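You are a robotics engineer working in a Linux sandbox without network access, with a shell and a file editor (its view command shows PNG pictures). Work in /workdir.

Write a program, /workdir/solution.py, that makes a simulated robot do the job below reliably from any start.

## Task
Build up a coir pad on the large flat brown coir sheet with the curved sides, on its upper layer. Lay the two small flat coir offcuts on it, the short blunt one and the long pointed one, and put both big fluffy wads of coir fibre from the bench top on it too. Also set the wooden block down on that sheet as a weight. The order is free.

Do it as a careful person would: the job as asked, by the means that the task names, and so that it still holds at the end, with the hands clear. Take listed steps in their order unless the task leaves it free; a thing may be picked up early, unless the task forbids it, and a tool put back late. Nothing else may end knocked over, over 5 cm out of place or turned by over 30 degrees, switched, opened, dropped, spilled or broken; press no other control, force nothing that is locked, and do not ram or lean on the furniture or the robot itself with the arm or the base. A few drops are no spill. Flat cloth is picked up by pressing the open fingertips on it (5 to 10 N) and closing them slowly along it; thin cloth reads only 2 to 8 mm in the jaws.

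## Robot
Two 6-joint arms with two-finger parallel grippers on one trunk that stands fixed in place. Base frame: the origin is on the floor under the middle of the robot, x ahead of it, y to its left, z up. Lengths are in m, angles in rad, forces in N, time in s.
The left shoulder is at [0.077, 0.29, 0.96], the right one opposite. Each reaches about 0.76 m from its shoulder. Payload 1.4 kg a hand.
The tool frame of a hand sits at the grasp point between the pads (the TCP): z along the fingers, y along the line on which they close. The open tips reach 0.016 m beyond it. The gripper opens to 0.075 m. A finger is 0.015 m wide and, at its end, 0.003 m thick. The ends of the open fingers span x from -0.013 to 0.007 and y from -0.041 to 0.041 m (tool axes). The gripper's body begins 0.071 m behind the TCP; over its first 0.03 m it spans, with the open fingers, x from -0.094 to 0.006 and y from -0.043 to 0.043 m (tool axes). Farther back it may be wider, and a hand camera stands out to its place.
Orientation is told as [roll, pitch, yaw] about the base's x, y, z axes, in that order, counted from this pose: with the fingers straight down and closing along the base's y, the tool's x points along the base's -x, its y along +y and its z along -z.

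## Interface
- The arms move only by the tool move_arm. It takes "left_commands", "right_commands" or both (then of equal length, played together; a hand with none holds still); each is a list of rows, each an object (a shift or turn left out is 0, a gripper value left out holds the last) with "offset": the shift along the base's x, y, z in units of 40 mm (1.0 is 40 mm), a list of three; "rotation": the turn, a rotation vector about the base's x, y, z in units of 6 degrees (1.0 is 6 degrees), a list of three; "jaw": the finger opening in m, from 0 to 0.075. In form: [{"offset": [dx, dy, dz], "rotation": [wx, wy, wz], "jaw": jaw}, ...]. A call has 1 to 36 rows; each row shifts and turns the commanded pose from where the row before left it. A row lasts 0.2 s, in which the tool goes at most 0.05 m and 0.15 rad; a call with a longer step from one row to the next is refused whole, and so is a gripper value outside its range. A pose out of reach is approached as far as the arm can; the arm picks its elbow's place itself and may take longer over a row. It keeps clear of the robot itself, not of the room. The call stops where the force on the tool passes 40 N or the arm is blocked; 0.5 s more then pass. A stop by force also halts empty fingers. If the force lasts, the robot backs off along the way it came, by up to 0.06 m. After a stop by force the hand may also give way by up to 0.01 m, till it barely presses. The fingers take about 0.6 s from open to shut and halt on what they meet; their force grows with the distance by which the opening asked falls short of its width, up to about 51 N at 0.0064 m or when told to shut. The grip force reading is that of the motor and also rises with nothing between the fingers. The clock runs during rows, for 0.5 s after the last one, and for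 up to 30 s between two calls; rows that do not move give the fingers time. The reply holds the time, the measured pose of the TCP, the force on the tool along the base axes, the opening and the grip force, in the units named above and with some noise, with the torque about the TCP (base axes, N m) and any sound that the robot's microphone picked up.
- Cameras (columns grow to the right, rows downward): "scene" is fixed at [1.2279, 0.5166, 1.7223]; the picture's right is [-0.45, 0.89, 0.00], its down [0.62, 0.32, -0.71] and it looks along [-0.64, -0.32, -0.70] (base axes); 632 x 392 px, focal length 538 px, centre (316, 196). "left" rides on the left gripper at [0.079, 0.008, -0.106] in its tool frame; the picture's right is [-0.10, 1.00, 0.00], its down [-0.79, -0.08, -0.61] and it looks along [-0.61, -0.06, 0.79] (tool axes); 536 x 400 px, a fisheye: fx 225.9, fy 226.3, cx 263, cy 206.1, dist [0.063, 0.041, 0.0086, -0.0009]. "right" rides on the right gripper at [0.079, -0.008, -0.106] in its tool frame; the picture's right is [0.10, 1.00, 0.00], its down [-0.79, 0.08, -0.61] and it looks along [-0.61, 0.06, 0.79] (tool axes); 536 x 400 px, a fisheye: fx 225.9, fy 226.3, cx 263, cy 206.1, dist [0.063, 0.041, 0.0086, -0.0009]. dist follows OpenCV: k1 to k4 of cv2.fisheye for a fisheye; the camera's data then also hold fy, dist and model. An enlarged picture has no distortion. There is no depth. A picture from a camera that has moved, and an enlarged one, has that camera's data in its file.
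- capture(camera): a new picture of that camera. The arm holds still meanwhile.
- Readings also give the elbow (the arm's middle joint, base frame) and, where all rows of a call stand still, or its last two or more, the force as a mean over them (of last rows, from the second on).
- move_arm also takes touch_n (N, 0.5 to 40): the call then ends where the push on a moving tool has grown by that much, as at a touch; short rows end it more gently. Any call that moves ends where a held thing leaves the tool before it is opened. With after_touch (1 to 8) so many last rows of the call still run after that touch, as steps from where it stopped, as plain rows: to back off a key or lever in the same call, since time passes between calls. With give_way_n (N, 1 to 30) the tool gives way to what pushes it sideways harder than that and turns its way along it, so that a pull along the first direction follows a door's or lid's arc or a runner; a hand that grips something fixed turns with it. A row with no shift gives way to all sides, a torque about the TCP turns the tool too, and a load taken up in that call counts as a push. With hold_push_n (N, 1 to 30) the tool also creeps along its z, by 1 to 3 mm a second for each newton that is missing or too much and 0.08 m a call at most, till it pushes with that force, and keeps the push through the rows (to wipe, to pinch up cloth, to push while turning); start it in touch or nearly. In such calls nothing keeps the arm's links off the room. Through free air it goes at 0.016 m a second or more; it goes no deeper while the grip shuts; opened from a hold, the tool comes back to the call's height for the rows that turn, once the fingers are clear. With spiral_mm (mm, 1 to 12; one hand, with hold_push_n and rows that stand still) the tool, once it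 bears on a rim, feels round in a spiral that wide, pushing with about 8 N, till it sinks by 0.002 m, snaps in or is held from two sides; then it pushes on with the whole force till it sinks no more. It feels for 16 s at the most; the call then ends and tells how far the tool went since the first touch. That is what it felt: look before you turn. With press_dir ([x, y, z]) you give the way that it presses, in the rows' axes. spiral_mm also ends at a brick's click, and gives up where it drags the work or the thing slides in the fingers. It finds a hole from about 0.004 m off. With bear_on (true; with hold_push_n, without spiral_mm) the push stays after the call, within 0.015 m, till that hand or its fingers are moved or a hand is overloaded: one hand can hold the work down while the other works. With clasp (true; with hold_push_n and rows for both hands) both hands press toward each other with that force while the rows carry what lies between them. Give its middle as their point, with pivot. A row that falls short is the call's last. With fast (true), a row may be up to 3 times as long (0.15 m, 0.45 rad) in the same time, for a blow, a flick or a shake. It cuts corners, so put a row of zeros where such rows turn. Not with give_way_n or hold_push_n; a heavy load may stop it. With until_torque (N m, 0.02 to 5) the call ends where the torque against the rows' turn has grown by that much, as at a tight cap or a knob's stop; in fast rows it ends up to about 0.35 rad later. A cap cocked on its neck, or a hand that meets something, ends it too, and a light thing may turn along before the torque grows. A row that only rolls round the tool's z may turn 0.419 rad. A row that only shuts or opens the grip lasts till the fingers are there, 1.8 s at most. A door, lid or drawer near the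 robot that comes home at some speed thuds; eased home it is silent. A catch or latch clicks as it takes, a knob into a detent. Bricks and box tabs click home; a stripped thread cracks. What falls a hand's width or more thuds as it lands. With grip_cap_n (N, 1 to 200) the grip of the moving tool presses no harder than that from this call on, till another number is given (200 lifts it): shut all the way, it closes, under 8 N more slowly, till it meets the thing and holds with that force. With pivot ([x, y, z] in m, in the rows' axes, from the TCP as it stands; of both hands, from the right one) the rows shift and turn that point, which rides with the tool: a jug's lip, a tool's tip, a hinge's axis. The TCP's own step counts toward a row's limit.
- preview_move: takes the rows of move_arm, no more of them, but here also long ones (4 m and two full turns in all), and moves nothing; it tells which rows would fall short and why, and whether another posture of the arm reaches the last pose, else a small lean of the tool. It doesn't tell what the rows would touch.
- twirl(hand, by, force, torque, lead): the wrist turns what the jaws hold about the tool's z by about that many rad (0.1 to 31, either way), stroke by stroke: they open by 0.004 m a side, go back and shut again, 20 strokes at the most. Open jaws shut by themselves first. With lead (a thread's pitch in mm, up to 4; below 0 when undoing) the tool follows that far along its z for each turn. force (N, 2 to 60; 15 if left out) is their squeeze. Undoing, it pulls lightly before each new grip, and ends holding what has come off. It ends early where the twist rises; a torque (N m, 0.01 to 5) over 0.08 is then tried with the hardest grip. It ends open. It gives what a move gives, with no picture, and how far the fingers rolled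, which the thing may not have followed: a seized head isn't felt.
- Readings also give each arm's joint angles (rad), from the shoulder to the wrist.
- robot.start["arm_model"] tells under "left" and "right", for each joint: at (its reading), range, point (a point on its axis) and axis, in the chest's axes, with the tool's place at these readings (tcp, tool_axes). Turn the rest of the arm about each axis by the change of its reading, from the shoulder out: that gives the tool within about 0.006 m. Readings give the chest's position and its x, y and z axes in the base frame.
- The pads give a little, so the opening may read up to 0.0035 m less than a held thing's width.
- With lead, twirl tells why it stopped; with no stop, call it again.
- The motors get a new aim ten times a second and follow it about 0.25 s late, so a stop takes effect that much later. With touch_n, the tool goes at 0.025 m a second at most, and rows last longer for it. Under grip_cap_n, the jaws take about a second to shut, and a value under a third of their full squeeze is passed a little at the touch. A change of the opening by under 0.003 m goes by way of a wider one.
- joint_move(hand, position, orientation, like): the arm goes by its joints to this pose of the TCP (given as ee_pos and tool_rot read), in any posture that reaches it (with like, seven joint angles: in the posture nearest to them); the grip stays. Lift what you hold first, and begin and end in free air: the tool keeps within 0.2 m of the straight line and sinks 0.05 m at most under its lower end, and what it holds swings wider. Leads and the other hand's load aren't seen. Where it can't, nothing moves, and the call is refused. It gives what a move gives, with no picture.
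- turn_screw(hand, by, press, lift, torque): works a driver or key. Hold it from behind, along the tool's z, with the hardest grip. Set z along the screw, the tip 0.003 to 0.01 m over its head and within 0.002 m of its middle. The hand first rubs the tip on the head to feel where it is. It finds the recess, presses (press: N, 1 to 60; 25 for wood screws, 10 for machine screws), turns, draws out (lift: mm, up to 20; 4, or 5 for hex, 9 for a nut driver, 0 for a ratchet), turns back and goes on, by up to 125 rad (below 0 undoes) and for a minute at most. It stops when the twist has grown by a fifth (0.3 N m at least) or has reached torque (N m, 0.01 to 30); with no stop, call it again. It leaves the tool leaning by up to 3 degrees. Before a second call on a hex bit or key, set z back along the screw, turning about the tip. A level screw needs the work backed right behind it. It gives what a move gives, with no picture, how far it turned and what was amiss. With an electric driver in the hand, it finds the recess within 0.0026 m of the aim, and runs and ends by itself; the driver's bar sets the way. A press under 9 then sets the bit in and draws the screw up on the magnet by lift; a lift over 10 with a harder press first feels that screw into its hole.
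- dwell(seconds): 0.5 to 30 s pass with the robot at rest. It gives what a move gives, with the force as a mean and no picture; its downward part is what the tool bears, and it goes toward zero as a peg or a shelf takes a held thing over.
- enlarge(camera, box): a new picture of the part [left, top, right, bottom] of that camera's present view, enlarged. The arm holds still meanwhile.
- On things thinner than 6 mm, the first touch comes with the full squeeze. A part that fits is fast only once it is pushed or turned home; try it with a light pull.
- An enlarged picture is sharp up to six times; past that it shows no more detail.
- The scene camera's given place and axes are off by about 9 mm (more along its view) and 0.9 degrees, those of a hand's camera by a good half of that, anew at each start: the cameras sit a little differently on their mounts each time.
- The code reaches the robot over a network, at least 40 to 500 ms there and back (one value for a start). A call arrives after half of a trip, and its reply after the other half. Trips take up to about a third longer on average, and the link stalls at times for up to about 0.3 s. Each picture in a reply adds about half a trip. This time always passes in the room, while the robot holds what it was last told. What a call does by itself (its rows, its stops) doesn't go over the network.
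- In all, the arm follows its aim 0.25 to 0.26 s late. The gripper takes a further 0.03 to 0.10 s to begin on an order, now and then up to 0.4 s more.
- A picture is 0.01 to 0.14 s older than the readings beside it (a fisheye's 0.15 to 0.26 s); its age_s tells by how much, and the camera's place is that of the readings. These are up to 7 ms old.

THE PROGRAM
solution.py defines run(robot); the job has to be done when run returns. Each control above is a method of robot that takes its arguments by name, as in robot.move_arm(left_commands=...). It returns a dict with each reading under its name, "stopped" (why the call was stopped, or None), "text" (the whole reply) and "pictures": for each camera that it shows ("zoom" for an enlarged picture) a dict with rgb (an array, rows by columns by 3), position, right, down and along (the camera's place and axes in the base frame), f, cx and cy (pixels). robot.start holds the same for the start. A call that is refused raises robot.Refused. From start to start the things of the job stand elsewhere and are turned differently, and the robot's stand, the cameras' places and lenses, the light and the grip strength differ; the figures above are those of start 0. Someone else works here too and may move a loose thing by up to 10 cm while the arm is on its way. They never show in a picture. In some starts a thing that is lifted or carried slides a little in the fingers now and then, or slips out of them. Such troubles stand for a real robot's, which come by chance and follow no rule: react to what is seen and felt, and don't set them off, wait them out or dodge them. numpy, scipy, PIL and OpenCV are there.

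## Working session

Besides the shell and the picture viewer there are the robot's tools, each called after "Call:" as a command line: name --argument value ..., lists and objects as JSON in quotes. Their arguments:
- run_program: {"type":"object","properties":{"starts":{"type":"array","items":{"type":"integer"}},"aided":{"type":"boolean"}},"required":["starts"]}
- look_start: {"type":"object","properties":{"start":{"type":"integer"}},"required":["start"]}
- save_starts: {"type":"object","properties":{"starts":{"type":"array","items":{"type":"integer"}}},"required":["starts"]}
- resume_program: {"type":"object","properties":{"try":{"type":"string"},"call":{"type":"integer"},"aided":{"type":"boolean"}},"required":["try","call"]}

Start 0 reads:
time_s: 0.0
left_ee_pos: [0.305, 0.1393, 0.9551]
left_tool_rot: [0.007, -0.007, 0.0]
left_wrist_force: [1.0, 0.0, -0.1]
left_moment: [0.01, 0.01, 0.01]
left_finger_gap: 0.0749
left_grasp_force: 0.1
left_joint angles: [0.511, 0.225, 0.0, 1.672, 1.243, 1.58, 0.513]
left_elbow: [0.1289, 0.2611, 1.2169]
right_ee_pos: [0.2658, -0.0615, 0.9552]
right_tool_rot: [-0.005, -0.002, 0.004]
right_wrist_force: [-0.4, -0.5, 0.3]
right_moment: [0.03, 0.0, -0.01]
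right_finger_gap: 0.0749
right_grasp_force: 0.0
right_joint angles: [0.764, 0.286, 0.0, 1.593, 1.264, 1.576, 0.761]
right_elbow: [0.1281, -0.2341, 1.2131]
chest position: [-0.0001, 0.0002, 0.9599]
chest axes: [[1.0, -0.0002, 0.0], [0.0002, 1.0, 0.0], [0.0, 0.0, 1.0]]
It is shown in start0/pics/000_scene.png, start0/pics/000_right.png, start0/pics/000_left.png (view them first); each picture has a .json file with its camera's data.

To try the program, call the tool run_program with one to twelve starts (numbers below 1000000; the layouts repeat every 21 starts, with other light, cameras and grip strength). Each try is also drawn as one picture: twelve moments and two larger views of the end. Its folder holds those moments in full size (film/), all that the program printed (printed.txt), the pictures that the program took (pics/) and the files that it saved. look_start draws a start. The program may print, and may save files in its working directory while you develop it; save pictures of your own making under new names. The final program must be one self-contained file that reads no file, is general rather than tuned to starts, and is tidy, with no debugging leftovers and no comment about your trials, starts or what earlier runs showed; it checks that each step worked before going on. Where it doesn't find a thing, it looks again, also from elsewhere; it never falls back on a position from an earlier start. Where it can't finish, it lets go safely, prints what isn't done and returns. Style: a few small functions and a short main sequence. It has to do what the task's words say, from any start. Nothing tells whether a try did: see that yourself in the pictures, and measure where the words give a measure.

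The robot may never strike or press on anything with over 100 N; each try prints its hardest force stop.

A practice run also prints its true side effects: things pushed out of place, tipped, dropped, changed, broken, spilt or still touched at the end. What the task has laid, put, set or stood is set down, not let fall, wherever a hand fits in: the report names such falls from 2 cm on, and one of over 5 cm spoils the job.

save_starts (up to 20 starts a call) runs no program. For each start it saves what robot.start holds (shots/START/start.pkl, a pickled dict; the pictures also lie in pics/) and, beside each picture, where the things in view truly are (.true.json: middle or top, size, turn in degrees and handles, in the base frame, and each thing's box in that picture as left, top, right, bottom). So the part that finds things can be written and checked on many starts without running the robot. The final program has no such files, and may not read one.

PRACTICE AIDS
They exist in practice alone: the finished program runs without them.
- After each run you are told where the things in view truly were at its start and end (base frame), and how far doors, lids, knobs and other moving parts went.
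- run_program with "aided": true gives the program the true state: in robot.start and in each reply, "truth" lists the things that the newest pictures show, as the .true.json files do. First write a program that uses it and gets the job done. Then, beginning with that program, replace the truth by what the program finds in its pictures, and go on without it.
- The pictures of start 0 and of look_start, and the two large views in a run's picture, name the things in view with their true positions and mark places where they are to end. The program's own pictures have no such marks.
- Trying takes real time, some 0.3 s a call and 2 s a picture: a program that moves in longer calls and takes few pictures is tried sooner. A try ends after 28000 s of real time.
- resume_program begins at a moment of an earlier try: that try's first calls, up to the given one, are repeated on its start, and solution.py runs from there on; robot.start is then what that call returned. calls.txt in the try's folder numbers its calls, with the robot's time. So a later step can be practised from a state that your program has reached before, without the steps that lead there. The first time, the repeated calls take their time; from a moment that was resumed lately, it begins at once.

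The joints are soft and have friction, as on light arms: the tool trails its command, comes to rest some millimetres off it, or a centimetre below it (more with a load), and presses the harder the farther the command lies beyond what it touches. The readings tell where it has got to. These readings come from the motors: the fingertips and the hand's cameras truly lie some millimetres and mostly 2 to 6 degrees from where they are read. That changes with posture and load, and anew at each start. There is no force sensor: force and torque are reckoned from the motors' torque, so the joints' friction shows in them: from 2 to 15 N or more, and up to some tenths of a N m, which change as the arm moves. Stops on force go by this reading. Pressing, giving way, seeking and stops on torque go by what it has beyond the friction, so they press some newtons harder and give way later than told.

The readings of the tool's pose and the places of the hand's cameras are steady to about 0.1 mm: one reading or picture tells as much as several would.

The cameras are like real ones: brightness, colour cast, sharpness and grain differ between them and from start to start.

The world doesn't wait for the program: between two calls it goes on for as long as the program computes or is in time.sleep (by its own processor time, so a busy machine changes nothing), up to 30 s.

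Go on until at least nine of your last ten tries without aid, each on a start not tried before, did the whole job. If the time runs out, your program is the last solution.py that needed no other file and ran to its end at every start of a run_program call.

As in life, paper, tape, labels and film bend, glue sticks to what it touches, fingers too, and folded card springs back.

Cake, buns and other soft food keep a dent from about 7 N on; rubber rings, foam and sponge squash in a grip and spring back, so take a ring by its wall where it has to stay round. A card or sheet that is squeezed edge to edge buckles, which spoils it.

```bash
cd /workdir; ls -laR . | head -50; cat start0/pics/*.json; nproc; free -g; python3 -c "import cv2, scipy, numpy; print(cv2.__version__, scipy.__version__, numpy.__version__)"; pip list 2>/dev/null
```

```text
.:
total 16
drwxr-xr-x  4 agent agent 4096 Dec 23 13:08 .
drwxr-xr-x 22 root  root  4096 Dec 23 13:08 ..
drwxr-xr-x  2 agent agent 4096 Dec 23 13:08 pics
drwxr-xr-x  3 agent agent 4096 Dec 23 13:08 start0

./pics:
total 8
drwxr-xr-x 2 agent agent 4096 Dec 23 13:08 .
drwxr-xr-x 4 agent agent 4096 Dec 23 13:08 ..

./start0:
total 12
drwxr-xr-x 3 agent agent 4096 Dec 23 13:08 .
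drwxr-xr-x 4 agent agent 4096 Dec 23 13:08 ..
drwxr-xr-x 2 agent agent 4096 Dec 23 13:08 pics

./start0/pics:
total 1064
drwxr-xr-x 2 agent agent   4096 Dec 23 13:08 .
drwxr-xr-x 3 agent agent   4096 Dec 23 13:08 ..
-rw-r--r-- 1 agent agent    273 Jan  1  1970 000_left.json
-rw-r--r-- 1 agent agent 298177 Jan  1  1970 000_left.png
-rw-r--r-- 1 agent agent    273 Jan  1  1970 000_right.json
-rw-r--r-- 1 agent agent 366841 Jan  1  1970 000_right.png
-rw-r--r-- 1 agent agent    197 Jan  1  1970 000_scene.json
-rw-r--r-- 1 agent agent 398644 Jan  1  1970 000_scene.png
{"position": [0.2252, 0.1466, 1.0608], "right": [0.0974, 0.9952, 0.0082], "down": [0.7825, -0.0817, 0.6174], "along": [0.6151, -0.0537, -0.7867], "f": 225.9, "cx": 263.0, "cy": 206.1, "fy": 226.3, "dist": [0.063, 0.041, 0.0086, -0.0009], "model": "fisheye", "age_s": 0.171}{"position": [0.1866, -0.0698, 1.0612], "right": [-0.1006, 0.9949, -0.0059], "down": [0.7855, 0.0831, 0.6132], "along": [0.6106, 0.057, -0.7899], "f": 225.9, "cx": 263.0, "cy": 206.1, "fy": 226.3, "dist": [0.063, 0.041, 0.0086, -0.0009], "model": "fisheye", "age_s": 0.226}{"position": [1.2279, 0.5166, 1.7223], "right": [-0.4534, 0.8913, 0.0], "down": [0.6248, 0.3179, -0.7131], "along": [-0.6356, -0.3233, -0.701], "f": 538.5, "cx": 316.0, "cy": 196.0, "age_s": 0.041}2
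               total        used        free      shared  buff/cache   available
Mem:               3           0           3           0           0           3
Swap:              0           0           0
4.12.0 1.16.1 2.3.5
```

View /workdir/start0/pics/000_scene.png

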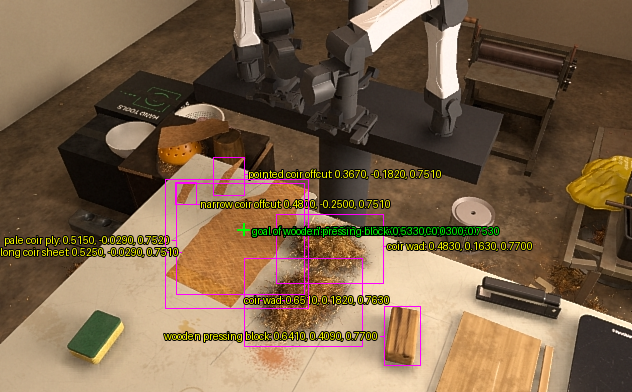

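View /workdir/start0/pics/000_right.png

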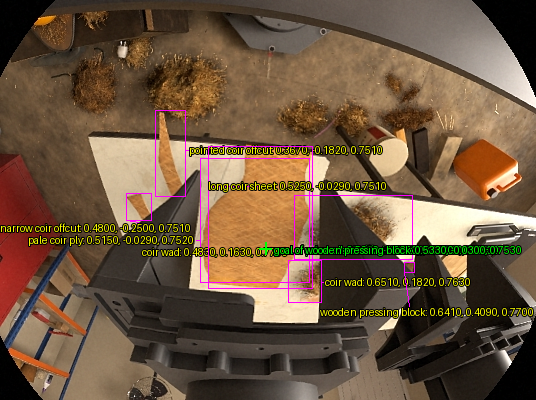

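View /workdir/start0/pics/000_left.png

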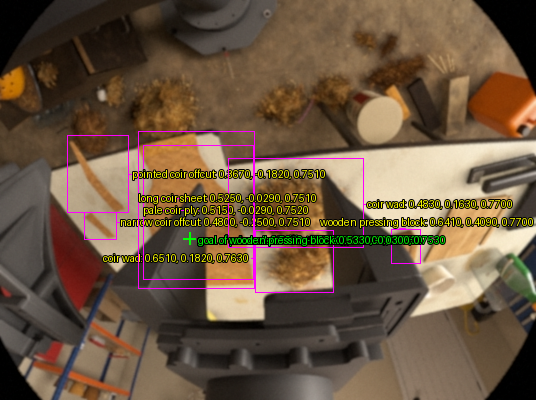

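Call:
save_starts --starts '[0,1,2,3,4,5,6,7,8,9,10,11,12,13,14,15,16,17,18,19]'

```text
shots/0: start.pkl, pics/000_scene.true.json, pics/000_right.true.json, pics/000_left.true.json
shots/1: start.pkl, pics/000_scene.true.json, pics/000_right.true.json, pics/000_left.true.json
shots/2: start.pkl, pics/000_scene.true.json, pics/000_right.true.json, pics/000_left.true.json
shots/3: start.pkl, pics/000_scene.true.json, pics/000_right.true.json, pics/000_left.true.json
shots/4: start.pkl, pics/000_scene.true.json, pics/000_right.true.json, pics/000_left.true.json
shots/5: start.pkl, pics/000_scene.true.json, pics/000_right.true.json, pics/000_left.true.json
shots/6: start.pkl, pics/000_scene.true.json, pics/000_right.true.json, pics/000_left.true.json
shots/7: start.pkl, pics/000_scene.true.json, pics/000_right.true.json, pics/000_left.true.json
shots/8: start.pkl, pics/000_scene.true.json, pics/000_right.true.json, pics/000_left.true.json
shots/9: start.pkl, pics/000_scene.true.json, pics/000_right.true.json, pics/000_left.true.json
shots/10: start.pkl, pics/000_scene.true.json, pics/000_right.true.json, pics/000_left.true.json
shots/11: start.pkl, pics/000_scene.true.json, pics/000_right.true.json, pics/000_left.true.json
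shots/12: start.pkl, pics/000_scene.true.json, pics/000_right.true.json, pics/000_left.true.json
shots/13: start.pkl, pics/000_scene.true.json, pics/000_right.true.json, pics/000_left.true.json
shots/14: start.pkl, pics/000_scene.true.json, pics/000_right.true.json, pics/000_left.true.json
shots/15: start.pkl, pics/000_scene.true.json, pics/000_right.true.json, pics/000_left.true.json
shots/16: start.pkl, pics/000_scene.true.json, pics/000_right.true.json, pics/000_left.true.json
shots/17: start.pkl, pics/000_scene.true.json, pics/000_right.true.json, pics/000_left.true.json
shots/18: start.pkl, pics/000_scene.true.json, pics/000_right.true.json, pics/000_left.true.json
shots/19: start.pkl, pics/000_scene.true.json, pics/000_right.true.json, pics/000_left.true.json
```

```bash
cd /workdir; ls -R shots/0; cat shots/0/pics/000_scene.true.json; echo; python3 -c "
import pickle
d=pickle.load(open('shots/0/start.pkl','rb'))
for k,v in d.items():
    if k=='pictures':
        for c,p in v.items(): print(c,{a:(b if a!='rgb' else b.shape) for a,b in p.items()})
    else: print(k,v)
"
```

```text
shots/0:
pics
start.pkl

shots/0/pics:
000_left.json
000_left.png
000_left.true.json
000_right.json
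000_right.png
000_right.true.json
000_scene.json
000_scene.png
000_scene.true.json
{"time_s": 0.0, "things": [{"name": "narrow coir offcut", "centre": [0.48, -0.25, 0.751], "corners": [[0.518, -0.253, 0.751], [0.514, -0.226, 0.751], [0.438, -0.246, 0.751], [0.45, -0.277, 0.751]], "top_z": 0.751, "own_corners": [[0.438, -0.246, 0.751], [0.45, -0.277, 0.751], [0.518, -0.253, 0.751], [0.514, -0.226, 0.751]], "lies_open": 1.0, "box": [175, 182, 196, 204]}, {"name": "pale coir ply", "centre": [0.515, -0.029, 0.752], "corners": [[0.682, -0.126, 0.752], [0.687, 0.057, 0.752], [0.346, 0.035, 0.752], [0.349, -0.064, 0.752]], "top_z": 0.752, "own_corners": [[0.346, 0.035, 0.752], [0.349, -0.064, 0.752], [0.682, -0.126, 0.752], [0.687, 0.057, 0.752]], "lies_open": 1.0, "box": [176, 183, 304, 294]}, {"name": "pointed coir offcut", "centre": [0.367, -0.182, 0.751], "corners": [[0.447, -0.183, 0.751], [0.442, -0.154, 0.751], [0.289, -0.184, 0.751], [0.289, -0.19, 0.751]], "top_z": 0.751, "own_corners": [[0.289, -0.184, 0.751], [0.289, -0.19, 0.751], [0.447, -0.183, 0.751], [0.442, -0.154, 0.751]], "lies_open": 1.0, "box": [213, 157, 244, 195]}, {"name": "coir wad", "centre": [0.483, 0.163, 0.77], "corners": [[0.497, 0.231, 0.767], [0.462, 0.229, 0.764], [0.447, 0.116, 0.765], [0.522, 0.118, 0.765]], "top_z": 0.799, "box": [276, 214, 383, 283]}, {"name": "coir wad", "centre": [0.651, 0.182, 0.763], "corners": [[0.723, 0.157, 0.753], [0.72, 0.2, 0.76], [0.567, 0.227, 0.76], [0.643, 0.12, 0.76]], "top_z": 0.782, "box": [244, 258, 362, 346]}, {"name": "wooden pressing block", "centre": [0.641, 0.409, 0.77], "size": [0.11, 0.058, 0.04], "yaw": -167.0, "tilt": 0, "foot_top_z": [0.75, 0.79], "box": [384, 306, 420, 365]}, {"name": "long coir sheet", "centre": [0.525, -0.029, 0.751], "corners":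 [[0.722, -0.126, 0.751], [0.729, 0.054, 0.751], [0.326, 0.036, 0.751], [0.328, -0.064, 0.751]], "top_z": 0.751, "own_corners": [[0.326, 0.036, 0.751], [0.328, -0.064, 0.751], [0.722, -0.126, 0.751], [0.729, 0.054, 0.751]], "lies_open": 1.0, "box": [165, 179, 308, 308]}]}
stopped None
text time_s: 0.0
left_ee_pos: [0.305, 0.1393, 0.9551]
left_tool_rot: [0.007, -0.007, 0.0]
left_wrist_force: [1.0, 0.0, -0.1]
left_moment: [0.01, 0.01, 0.01]
left_finger_gap: 0.0749
left_grasp_force: 0.1
left_joint angles: [0.511, 0.225, 0.0, 1.672, 1.243, 1.58, 0.513]
left_elbow: [0.1289, 0.2611, 1.2169]
right_ee_pos: [0.2658, -0.0615, 0.9552]
right_tool_rot: [-0.005, -0.002, 0.004]
right_wrist_force: [-0.4, -0.5, 0.3]
right_moment: [0.03, 0.0, -0.01]
right_finger_gap: 0.0749
right_grasp_force: 0.0
right_joint angles: [0.764, 0.286, 0.0, 1.593, 1.264, 1.576, 0.761]
right_elbow: [0.1281, -0.2341, 1.2131]
chest position: [-0.0001, 0.0002, 0.9599]
chest axes: [[1.0, -0.0002, 0.0], [0.0002, 1.0, 0.0], [0.0, 0.0, 1.0]]
time_s 0.0
left_ee_pos [0.305, 0.1393, 0.9551]
left_tool_rot [0.007, -0.007, 0.0]
left_wrist_force [1.0, 0.0, -0.1]
left_moment [0.01, 0.01, 0.01]
left_finger_gap 0.0749
left_grasp_force 0.1
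left_joint angles [0.511, 0.225, 0.0, 1.672, 1.243, 1.58, 0.513]
left_elbow [0.1289, 0.2611, 1.2169]
right_ee_pos [0.2658, -0.0615, 0.9552]
right_tool_rot [-0.005, -0.002, 0.004]
right_wrist_force [-0.4, -0.5, 0.3]
right_moment [0.03, 0.0, -0.01]
right_finger_gap 0.0749
right_grasp_force 0.0
right_joint angles [0.764, 0.286, 0.0, 1.593, 1.264, 1.576, 0.761]
right_elbow [0.1281, -0.2341, 1.2131]
chest position [-0.0001, 0.0002, 0.9599]
chest axes [[1.0, -0.0002, 0.0], [0.0002, 1.0, 0.0], [0.0, 0.0, 1.0]]
scene {'position': array([1.2279, 0.5166, 1.7223]), 'right': array([-0.4534,  0.8913,  0.    ]), 'down': array([ 0.6248,  0.3179, -0.7131]), 'along': array([-0.6356, -0.3233, -0.701 ]), 'f': 538.5, 'cx': 316.0, 'cy': 196.0, 'age_s': 0.041, 'rgb': (392, 632, 3)}
right {'position': array([ 0.1866, -0.0698,  1.0612]), 'right': array([-0.1006,  0.9949, -0.0059]), 'down': array([0.7855, 0.0831, 0.6132]), 'along': array([ 0.6106,  0.057 , -0.7899]), 'f': 225.9, 'cx': 263.0, 'cy': 206.1, 'fy': 226.3, 'dist': array([ 0.063 ,  0.041 ,  0.0086, -0.0009]), 'model': 'fisheye', 'age_s': 0.226, 'rgb': (400, 536, 3)}
left {'position': array([0.2252, 0.1466, 1.0608]), 'right': array([0.0974, 0.9952, 0.0082]), 'down': array([ 0.7825, -0.0817,  0.6174]), 'along': array([ 0.6151, -0.0537, -0.7867]), 'f': 225.9, 'cx': 263.0, 'cy': 206.1, 'fy': 226.3, 'dist': array([ 0.063 ,  0.041 ,  0.0086, -0.0009]), 'model': 'fisheye', 'age_s': 0.171, 'rgb': (400, 536, 3)}
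arm_model {'left': {'at': [0.51208, 0.22532, 0.0, 1.6715, 1.2425, 1.58022, 0.51313], 'range': [[-2.58309, 3.01942], [-1.53589, 2.05949], [0.0, 0.0], [0.03491, 3.05433], [-1.53589, 1.53589], [0.03491, 3.10669], [-2.05949, 2.05949]], 'point': [[0.06, 0.3, -0.0409], [0.0774, 0.2902, 0.0], [0.0774, 0.2902, 0.0], [0.1288, 0.2613, 0.2573], [0.3479, 0.1381, 0.2357], [0.3825, 0.1187, 0.1618], [0.3483, 0.1383, 0.1264]], 'axis': [[0.0, 0.0, -1.0], [0.49, 0.8717, 0.0], [0.0, 0.0, 0.0], [0.49, 0.8717, 0.0], [0.49, 0.8717, 0.0], [0.8717, -0.49, 0.0023], [-0.0067, -0.0071, 1.0]], 'slides': [False, False, False, False, False, False, False], 'tcp': [0.3052, 0.1392, -0.0049], 'tool_axes': [[-1.0, -0.001, -0.0067], [-0.0011, 1.0, 0.0071], [0.0067, 0.0071, -1.0]]}, 'right': {'at': [0.76515, 0.28676, 0.0, 1.59383, 1.26414, 1.57603, 0.76096], 'range': [[-2.58309, 3.01942], [-1.53589, 2.05949], [0.0, 0.0], [0.03491, 3.05433], [-1.53589, 1.53589], [0.03491, 3.10669], [-2.05949, 2.05949]], 'point': [[0.06, -0.3, -0.0409], [0.0744, -0.2861, 0.0], [0.0744, -0.2861, 0.0], [0.1283, -0.2344, 0.2532], [0.3098, -0.0601, 0.2357], [0.3381, -0.0329, 0.1615], [0.3097, -0.0605, 0.1264]], 'axis': [[0.0, 0.0, 1.0], [-0.6926, 0.7213, 0.0], [0.0, 0.0, 0.0], [-0.6926, 0.7213, 0.0], [-0.6926, 0.7213, 0.0], [-0.7213, -0.6926, 0.0033], [0.0013, -0.0061, -1.0]], 'slides': [False, False, False, False, False, False, False], 'tcp': [0.2658, -0.0615, -0.0047], 'tool_axes': [[-1.0, -0.0042, -0.0013], [-0.0042, 1.0, -0.0061], [0.0013, -0.0061, -1.0]]}}
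```

Call:
save_starts --starts '[20,21,22,23,24,25,26,27,28,29,30,31,32,33,34,35,36,37,38,39]'

```text
shots/20: start.pkl, pics/000_scene.true.json, pics/000_right.true.json, pics/000_left.true.json
shots/21: start.pkl, pics/000_scene.true.json, pics/000_right.true.json, pics/000_left.true.json
shots/22: start.pkl, pics/000_scene.true.json, pics/000_right.true.json, pics/000_left.true.json
shots/23: start.pkl, pics/000_scene.true.json, pics/000_right.true.json, pics/000_left.true.json
shots/24: start.pkl, pics/000_scene.true.json, pics/000_right.true.json, pics/000_left.true.json
shots/25: start.pkl, pics/000_scene.true.json, pics/000_right.true.json, pics/000_left.true.json
shots/26: start.pkl, pics/000_scene.true.json, pics/000_right.true.json, pics/000_left.true.json
shots/27: start.pkl, pics/000_scene.true.json, pics/000_right.true.json, pics/000_left.true.json
shots/28: start.pkl, pics/000_scene.true.json, pics/000_right.true.json, pics/000_left.true.json
shots/29: start.pkl, pics/000_scene.true.json, pics/000_right.true.json, pics/000_left.true.json
shots/30: start.pkl, pics/000_scene.true.json, pics/000_right.true.json, pics/000_left.true.json
shots/31: start.pkl, pics/000_scene.true.json, pics/000_right.true.json, pics/000_left.true.json
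shots/32: start.pkl, pics/000_scene.true.json, pics/000_right.true.json, pics/000_left.true.json
shots/33: start.pkl, pics/000_scene.true.json, pics/000_right.true.json, pics/000_left.true.json
shots/34: start.pkl, pics/000_scene.true.json, pics/000_right.true.json, pics/000_left.true.json
shots/35: start.pkl, pics/000_scene.true.json, pics/000_right.true.json, pics/000_left.true.json
shots/36: start.pkl, pics/000_scene.true.json, pics/000_right.true.json, pics/000_left.true.json
shots/37: start.pkl, pics/000_scene.true.json, pics/000_right.true.json, pics/000_left.true.json
shots/38: start.pkl, pics/000_scene.true.json, pics/000_right.true.json, pics/000_left.true.json
shots/39: start.pkl, pics/000_scene.true.json, pics/000_right.true.json, pics/000_left.true.json
```

```bash
cd /workdir; mkdir -p dev view; cat > dev/mont.py <<'E'
import pickle, numpy as np, cv2, sys
def mont(ims, cols):
    h=max(i.shape[0] for i in ims); w=max(i.shape[1] for i in ims)
    rows=(len(ims)+cols-1)//cols
    out=np.zeros((rows*h,cols*w,3),np.uint8)
    for k,i in enumerate(ims):
        if i.ndim==2: i=np.dstack([i]*3)
        out[k//cols*h:k//cols*h+i.shape[0],k%cols*w:k%cols*w+i.shape[1]]=i
    return out
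if __name__=='__main__':
  for g,rng in enumerate([range(0,9),range(9,18),range(18,27)]):
    ims=[]
    for s in rng:
        d=pickle.load(open(f'shots/{s}/start.pkl','rb'))
        im=d['pictures']['scene']['rgb'][:,:,::-1].copy()
        cv2.putText(im,str(s),(5,25),0,0.8,(0,255,255),2)
        ims.append(im)
    cv2.imwrite(f'view/m{g}.png',mont(ims,3))
E
python3 dev/mont.py
python3 -c "
import json,pickle
for s in range(22):
    t=json.load(open(f'shots/{s}/pics/000_scene.true.json'))['things']
    d=pickle.load(open(f'shots/{s}/start.pkl','rb'))
    print(s,d['pictures']['scene']['position'],d['pictures']['scene']['f'],d['left_ee_pos'],d['right_ee_pos'],d['chest position'])
    for o in sorted(t,key=lambda o:o['name']): print('   ',o['name'],o['centre'],o.get('yaw',''),o.get('size',''),o.get('top_z',''))
"
```

```text
0 [1.2279 0.5166 1.7223] 538.5 [0.305, 0.1393, 0.9551] [0.2658, -0.0615, 0.9552] [-0.0001, 0.0002, 0.9599]
    coir wad [0.483, 0.163, 0.77]   0.799
    coir wad [0.651, 0.182, 0.763]   0.782
    long coir sheet [0.525, -0.029, 0.751]   0.751
    narrow coir offcut [0.48, -0.25, 0.751]   0.751
    pale coir ply [0.515, -0.029, 0.752]   0.752
    pointed coir offcut [0.367, -0.182, 0.751]   0.751
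    wooden pressing block [0.641, 0.409, 0.77] -167.0 [0.11, 0.058, 0.04] 
1 [ 0.8192 -0.3616  1.4723] 462.6 [0.3135, 0.1062, 0.9566] [0.352, -0.1769, 0.955] [-0.0, 0.0001, 0.9598]
    coir wad [0.433, 0.113, 0.77]   0.799
    coir wad [0.601, 0.132, 0.763]   0.782
    long coir sheet [0.475, -0.079, 0.751]   0.751
    narrow coir offcut [0.43, -0.3, 0.751]   0.751
    pale coir ply [0.465, -0.079, 0.752]   0.752
    pointed coir offcut [0.317, -0.232, 0.751]   0.751
    wooden pressing block [0.53, 0.337, 0.77] 116.0 [0.11, 0.058, 0.04] 
2 [ 0.7024 -0.2677  1.5556] 496.0 [0.3525, 0.1778, 0.9552] [0.263, -0.0693, 1.0046] [0.0, -0.0, 0.9599]
    coir wad [0.383, 0.163, 0.77]   0.799
    coir wad [0.551, 0.182, 0.763]   0.782
    long coir sheet [0.425, -0.029, 0.751]   0.751
    narrow coir offcut [0.38, -0.25, 0.751]   0.751
    pale coir ply [0.415, -0.029, 0.752]   0.752
    pointed coir offcut [0.267, -0.182, 0.751]   0.751
    wooden pressing block [0.453, 0.349, 0.77] 103.0 [0.11, 0.058, 0.04] 
3 [ 0.7508 -0.4625  1.5052] 476.3 [0.3517, 0.182, 0.9557] [0.3561, -0.17, 0.9556] [-0.0, -0.0001, 0.9598]
    black stapler [0.395, 0.55, 0.77] -82.0 [0.17, 0.038, 0.04] 
    coir wad [0.433, 0.113, 0.77]   0.799
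    coir wad [0.601, 0.132, 0.763]   0.782
    long coir sheet [0.475, -0.079, 0.751]   0.751
    narrow coir offcut [0.43, -0.3, 0.751]   0.751
    pale coir ply [0.465, -0.079, 0.752]   0.752
    pointed coir offcut [0.317, -0.232, 0.751]   0.751
    stapler arm [0.395, 0.548, 0.788]   
    wooden pressing block [0.632, 0.28, 0.77] 106.0 [0.11, 0.058, 0.04] 
4 [ 0.8243 -0.0472  1.5369] 536.5 [0.2936, 0.1544, 0.9945] [0.3219, -0.0857, 0.9556] [0.0001, -0.0001, 0.9601]
    coir wad [0.383, 0.163, 0.77]   0.799
    coir wad [0.551, 0.182, 0.763]   0.782
    long coir sheet [0.425, -0.029, 0.751]   0.751
    narrow coir offcut [0.38, -0.25, 0.751]   0.751
    pale coir ply [0.415, -0.029, 0.752]   0.752
    pointed coir offcut [0.267, -0.182, 0.751]   0.751
    wooden pressing block [0.405, 0.329, 0.77] -95.0 [0.11, 0.058, 0.04] 
5 [0.9927 0.3033 1.8599] 538.5 [0.3427, 0.1947, 0.9554] [0.3068, -0.1277, 0.9947] [0.0001, 0.0001, 0.9601]
    black stapler [0.345, 0.55, 0.77] -82.0 [0.17, 0.038, 0.04] 
    coir wad [0.383, 0.113, 0.77]   0.799
    coir wad [0.551, 0.132, 0.763]   0.782
    long coir sheet [0.425, -0.079, 0.751]   0.751
    narrow coir offcut [0.38, -0.3, 0.751]   0.751
    pale coir ply [0.415, -0.079, 0.752]   0.752
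    plywood glue board [0.52, 0.535, 0.754] -90.0 [0.16, 0.2, 0.009] 
    pointed coir offcut [0.267, -0.232, 0.751]   0.751
    stapler arm [0.345, 0.548, 0.788]   
    wooden pressing block [0.346, 0.391, 0.77] 0.0 [0.11, 0.058, 0.04] 
6 [1.0402 0.0133 1.466 ] 511.7 [0.3436, 0.1948, 0.9553] [0.2662, -0.062, 0.9866] [0.0001, -0.0001, 0.9598]
    coir wad [0.433, 0.163, 0.77]   0.799
    coir wad [0.601, 0.182, 0.763]   0.782
    long coir sheet [0.475, -0.029, 0.751]   0.751
    narrow coir offcut [0.43, -0.25, 0.751]   0.751
    pale coir ply [0.465, -0.029, 0.752]   0.752
    pointed coir offcut [0.317, -0.182, 0.751]   0.751
    stapler arm [0.395, 0.598, 0.788]   
    wooden pressing block [0.633, 0.322, 0.77] -40.0 [0.11, 0.058, 0.04] 
7 [ 0.9949 -0.1895  1.4885] 538.5 [0.3494, 0.1823, 0.9552] [0.3135, -0.1101, 0.9552] [0.0001, 0.0, 0.96]
    coir wad [0.483, 0.163, 0.77]   0.799
    coir wad [0.651, 0.182, 0.763]   0.782
    long coir sheet [0.525, -0.029, 0.751]   0.751
    narrow coir offcut [0.48, -0.25, 0.751]   0.751
    pale coir ply [0.515, -0.029, 0.752]   0.752
    pointed coir offcut [0.367, -0.182, 0.751]   0.751
    wooden pressing block [0.669, 0.301, 0.77] 47.0 [0.11, 0.058, 0.04] 
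8 [0.8405 0.1309 1.5854] 473.3 [0.3035, 0.1327, 0.9565] [0.3491, -0.1818, 0.9552] [-0.0001, -0.0001, 0.96]
    coir wad [0.433, 0.113, 0.77]   0.799
    coir wad [0.601, 0.132, 0.763]   0.782
    long coir sheet [0.475, -0.079, 0.751]   0.751
    narrow coir offcut [0.43, -0.3, 0.751]   0.751
    pale coir ply [0.465, -0.079, 0.752]   0.752
    pointed coir offcut [0.317, -0.232, 0.751]   0.751
    sponge [0.75, -0.148, 0.766]   0.782
    wooden pressing block [0.456, 0.347, 0.77] 159.0 [0.11, 0.058, 0.04] 
9 [ 1.1298 -0.3217  1.3619] 538.5 [0.2658, 0.0598, 0.9809] [0.3307, -0.2146, 0.9552] [-0.0001, -0.0001, 0.9599]
    coir wad [0.433, 0.063, 0.77]   0.799
    coir wad [0.601, 0.082, 0.763]   0.782
    long coir sheet [0.475, -0.129, 0.751]   0.751
    narrow coir offcut [0.43, -0.35, 0.751]   0.751
    pale coir ply [0.465, -0.129, 0.752]   0.752
    pointed coir offcut [0.317, -0.282, 0.751]   0.751
    wooden pressing block [0.737, 0.218, 0.77] -137.0 [0.11, 0.058, 0.04] 
10 [ 0.9617 -0.0996  1.4763] 495.0 [0.3241, 0.0866, 0.9554] [0.2781, -0.1843, 1.0119] [0.0001, 0.0001, 0.9599]
    coir wad [0.383, 0.063, 0.77]   0.799
    coir wad [0.551, 0.082, 0.763]   0.782
    long coir sheet [0.425, -0.129, 0.751]   0.751
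    narrow coir offcut [0.38, -0.35, 0.751]   0.751
    pale coir ply [0.415, -0.129, 0.752]   0.752
    pointed coir offcut [0.267, -0.282, 0.751]   0.751
    stapler arm [0.345, 0.498, 0.788]   
    wooden pressing block [0.599, 0.202, 0.77] -108.0 [0.11, 0.058, 0.04] 
11 [ 0.8227 -0.5061  1.3614] 512.4 [0.3466, 0.1909, 0.9553] [0.3518, -0.1762, 0.9551] [-0.0001, 0.0, 0.9601]
    black stapler [0.345, 0.55, 0.77] -82.0 [0.17, 0.038, 0.04] 
    coir wad [0.383, 0.113, 0.77]   0.799
    coir wad [0.551, 0.132, 0.763]   0.782
    long coir sheet [0.425, -0.079, 0.751]   0.751
    narrow coir offcut [0.38, -0.3, 0.751]   0.751
    pale coir ply [0.415, -0.079, 0.752]   0.752
    plywood glue board [0.52, 0.535, 0.754] -90.0 [0.16, 0.2, 0.009] 
    pointed coir offcut [0.267, -0.232, 0.751]   0.751
    stapler arm [0.345, 0.548, 0.788]   
    wooden pressing block [0.563, 0.332, 0.77] -6.0 [0.11, 0.058, 0.04] 
12 [ 0.834  -0.2276  1.5033] 511.8 [0.311, 0.1207, 0.956] [0.3054, -0.1353, 1.0148] [-0.0, 0.0001, 0.9601]
    coir wad [0.383, 0.113, 0.77]   0.799
    coir wad [0.551, 0.132, 0.763]   0.782
    long coir sheet [0.425, -0.079, 0.751]   0.751
    narrow coir offcut [0.38, -0.3, 0.751]   0.751
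    pale coir ply [0.415, -0.079, 0.752]   0.752
    pointed coir offcut [0.267, -0.232, 0.751]   0.751
    wooden pressing block [0.477, 0.357, 0.77] -114.0 [0.11, 0.058, 0.04] 
13 [0.778  0.3917 1.5031] 427.3 [0.3219, 0.0858, 0.9559] [0.3059, -0.1297, 0.9839] [0.0001, -0.0003, 0.96]
    coir wad [0.433, 0.063, 0.77]   0.799
    coir wad [0.601, 0.082, 0.763]   0.782
    long coir sheet [0.475, -0.129, 0.751]   0.751
    narrow coir offcut [0.43, -0.35, 0.751]   0.751
    pale coir ply [0.465, -0.129, 0.752]   0.752
    pointed coir offcut [0.317, -0.282, 0.751]   0.751
    wooden pressing block [0.486, 0.295, 0.77] -170.0 [0.11, 0.058, 0.04] 
14 [ 1.0053 -0.0452  1.3319] 538.5 [0.3321, 0.2119, 0.9555] [0.32, -0.0889, 0.9555] [0.0001, -0.0, 0.9599]
    black stapler [0.345, 0.6, 0.77] -82.0 [0.17, 0.038, 0.04] 
    coir wad [0.383, 0.163, 0.77]   0.799
    coir wad [0.551, 0.182, 0.763]   0.782
    long coir sheet [0.425, -0.029, 0.751]   0.751
    narrow coir offcut [0.38, -0.25, 0.751]   0.751
    pale coir ply [0.415, -0.029, 0.752]   0.752
    pointed coir offcut [0.267, -0.182, 0.751]   0.751
    sponge [0.7, -0.086, 0.766]   0.782
    stapler arm [0.345, 0.598, 0.788]   
    wooden pressing block [0.44, 0.368, 0.77] 14.0 [0.11, 0.058, 0.04] 
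15 [ 0.9043 -0.3106  1.455 ] 537.4 [0.3015, 0.1469, 0.9853] [0.3058, -0.1347, 0.956] [-0.0001, -0.0001, 0.96]
    coir wad [0.383, 0.113, 0.77]   0.799
    coir wad [0.551, 0.132, 0.763]   0.782
    long coir sheet [0.425, -0.079, 0.751]   0.751
    narrow coir offcut [0.38, -0.3, 0.751]   0.751
    pale coir ply [0.415, -0.079, 0.752]   0.752
    pointed coir offcut [0.267, -0.232, 0.751]   0.751
    stapler arm [0.345, 0.548, 0.788]   
    wooden pressing block [0.591, 0.273, 0.77] 85.0 [0.11, 0.058, 0.04] 
16 [ 0.6933 -0.2234  1.6065] 503.7 [0.3546, 0.1754, 0.9554] [0.312, -0.1157, 0.9829] [0.0001, 0.0004, 0.9599]
    black stapler [0.345, 0.55, 0.77] -82.0 [0.17, 0.038, 0.04] 
    coir wad [0.383, 0.113, 0.77]   0.799
    coir wad [0.551, 0.132, 0.763]   0.782
    long coir sheet [0.425, -0.079, 0.751]   0.751
    narrow coir offcut [0.38, -0.3, 0.751]   0.751
    pale coir ply [0.415, -0.079, 0.752]   0.752
    plywood glue board [0.52, 0.535, 0.754] -90.0 [0.16, 0.2, 0.009] 
    pointed coir offcut [0.267, -0.232, 0.751]   0.751
    sponge [0.7, -0.117, 0.766]   0.782
    stapler arm [0.345, 0.548, 0.788]   
    wooden pressing block [0.466, 0.346, 0.77] -60.0 [0.11, 0.058, 0.04] 
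17 [1.0322 0.0562 1.3362] 538.5 [0.306, 0.1321, 0.9555] [0.3127, -0.1133, 0.9554] [-0.0001, -0.0, 0.96]
    coir wad [0.383, 0.113, 0.77]   0.799
    coir wad [0.551, 0.132, 0.763]   0.782
    long coir sheet [0.425, -0.079, 0.751]   0.751
    narrow coir offcut [0.38, -0.3, 0.751]   0.751
    pale coir ply [0.415, -0.079, 0.752]   0.752
    pointed coir offcut [0.267, -0.232, 0.751]   0.751
    stapler arm [0.345, 0.548, 0.788]   
    wooden pressing block [0.534, 0.305, 0.77] -136.0 [0.11, 0.058, 0.04] 
18 [ 1.0619 -0.6063  1.5685] 538.5 [0.3579, 0.2531, 0.9552] [0.3175, -0.1053, 0.9555] [-0.0, 0.0001, 0.9599]
    black stapler [0.395, 0.6, 0.77] -82.0 [0.17, 0.038, 0.04] 
    coir wad [0.433, 0.163, 0.77]   0.799
    coir wad [0.601, 0.182, 0.763]   0.782
    long coir sheet [0.475, -0.029, 0.751]   0.751
    narrow coir offcut [0.43, -0.25, 0.751]   0.751
    pale coir ply [0.465, -0.029, 0.752]   0.752
    plywood glue board [0.57, 0.585, 0.754] -90.0 [0.16, 0.2, 0.009] 
    pointed coir offcut [0.317, -0.182, 0.751]   0.751
    stapler arm [0.395, 0.598, 0.788]   
    wooden pressing block [0.449, 0.395, 0.77] -57.0 [0.11, 0.058, 0.04] 
19 [ 0.2947 -0.7752  1.7745] 519.0 [0.3588, 0.165, 0.9557] [0.3034, -0.1315, 0.9548] [0.0, -0.0001, 0.96]
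    black stapler [0.445, 0.55, 0.77] -82.0 [0.17, 0.038, 0.04] 
    coir wad [0.483, 0.113, 0.77]   0.799
    coir wad [0.651, 0.132, 0.763]   0.782
    long coir sheet [0.525, -0.079, 0.751]   0.751
    narrow coir offcut [0.48, -0.3, 0.751]   0.751
    pale coir ply [0.515, -0.079, 0.752]   0.752
    pointed coir offcut [0.367, -0.232, 0.751]   0.751
    stapler arm [0.445, 0.548, 0.788]   
    wooden pressing block [0.558, 0.373, 0.77] 89.0 [0.11, 0.058, 0.04] 
20 [0.8756 0.4329 1.3208] 516.3 [0.3084, 0.1251, 0.9859] [0.257, -0.0876, 1.0058] [0.0001, 0.0, 0.9599]
    coir wad [0.383, 0.113, 0.77]   0.799
    coir wad [0.551, 0.132, 0.763]   0.782
    long coir sheet [0.425, -0.079, 0.751]   0.751
    narrow coir offcut [0.38, -0.3, 0.751]   0.751
    pale coir ply [0.415, -0.079, 0.752]   0.752
    pointed coir offcut [0.267, -0.232, 0.751]   0.751
    wooden pressing block [0.382, 0.316, 0.77] -8.0 [0.11, 0.058, 0.04] 
21 [1.0126 0.204  1.5381] 461.6 [0.2901, 0.1645, 0.9924] [0.2662, -0.0601, 0.9552] [-0.0002, -0.0001, 0.9599]
    coir wad [0.483, 0.163, 0.77]   0.799
    coir wad [0.651, 0.182, 0.763]   0.782
    long coir sheet [0.525, -0.029, 0.751]   0.751
    narrow coir offcut [0.48, -0.25, 0.751]   0.751
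    pale coir ply [0.515, -0.029, 0.752]   0.752
    pointed coir offcut [0.367, -0.182, 0.751]   0.751
    wooden pressing block [0.641, 0.409, 0.77] -167.0 [0.11, 0.058, 0.04] 
```

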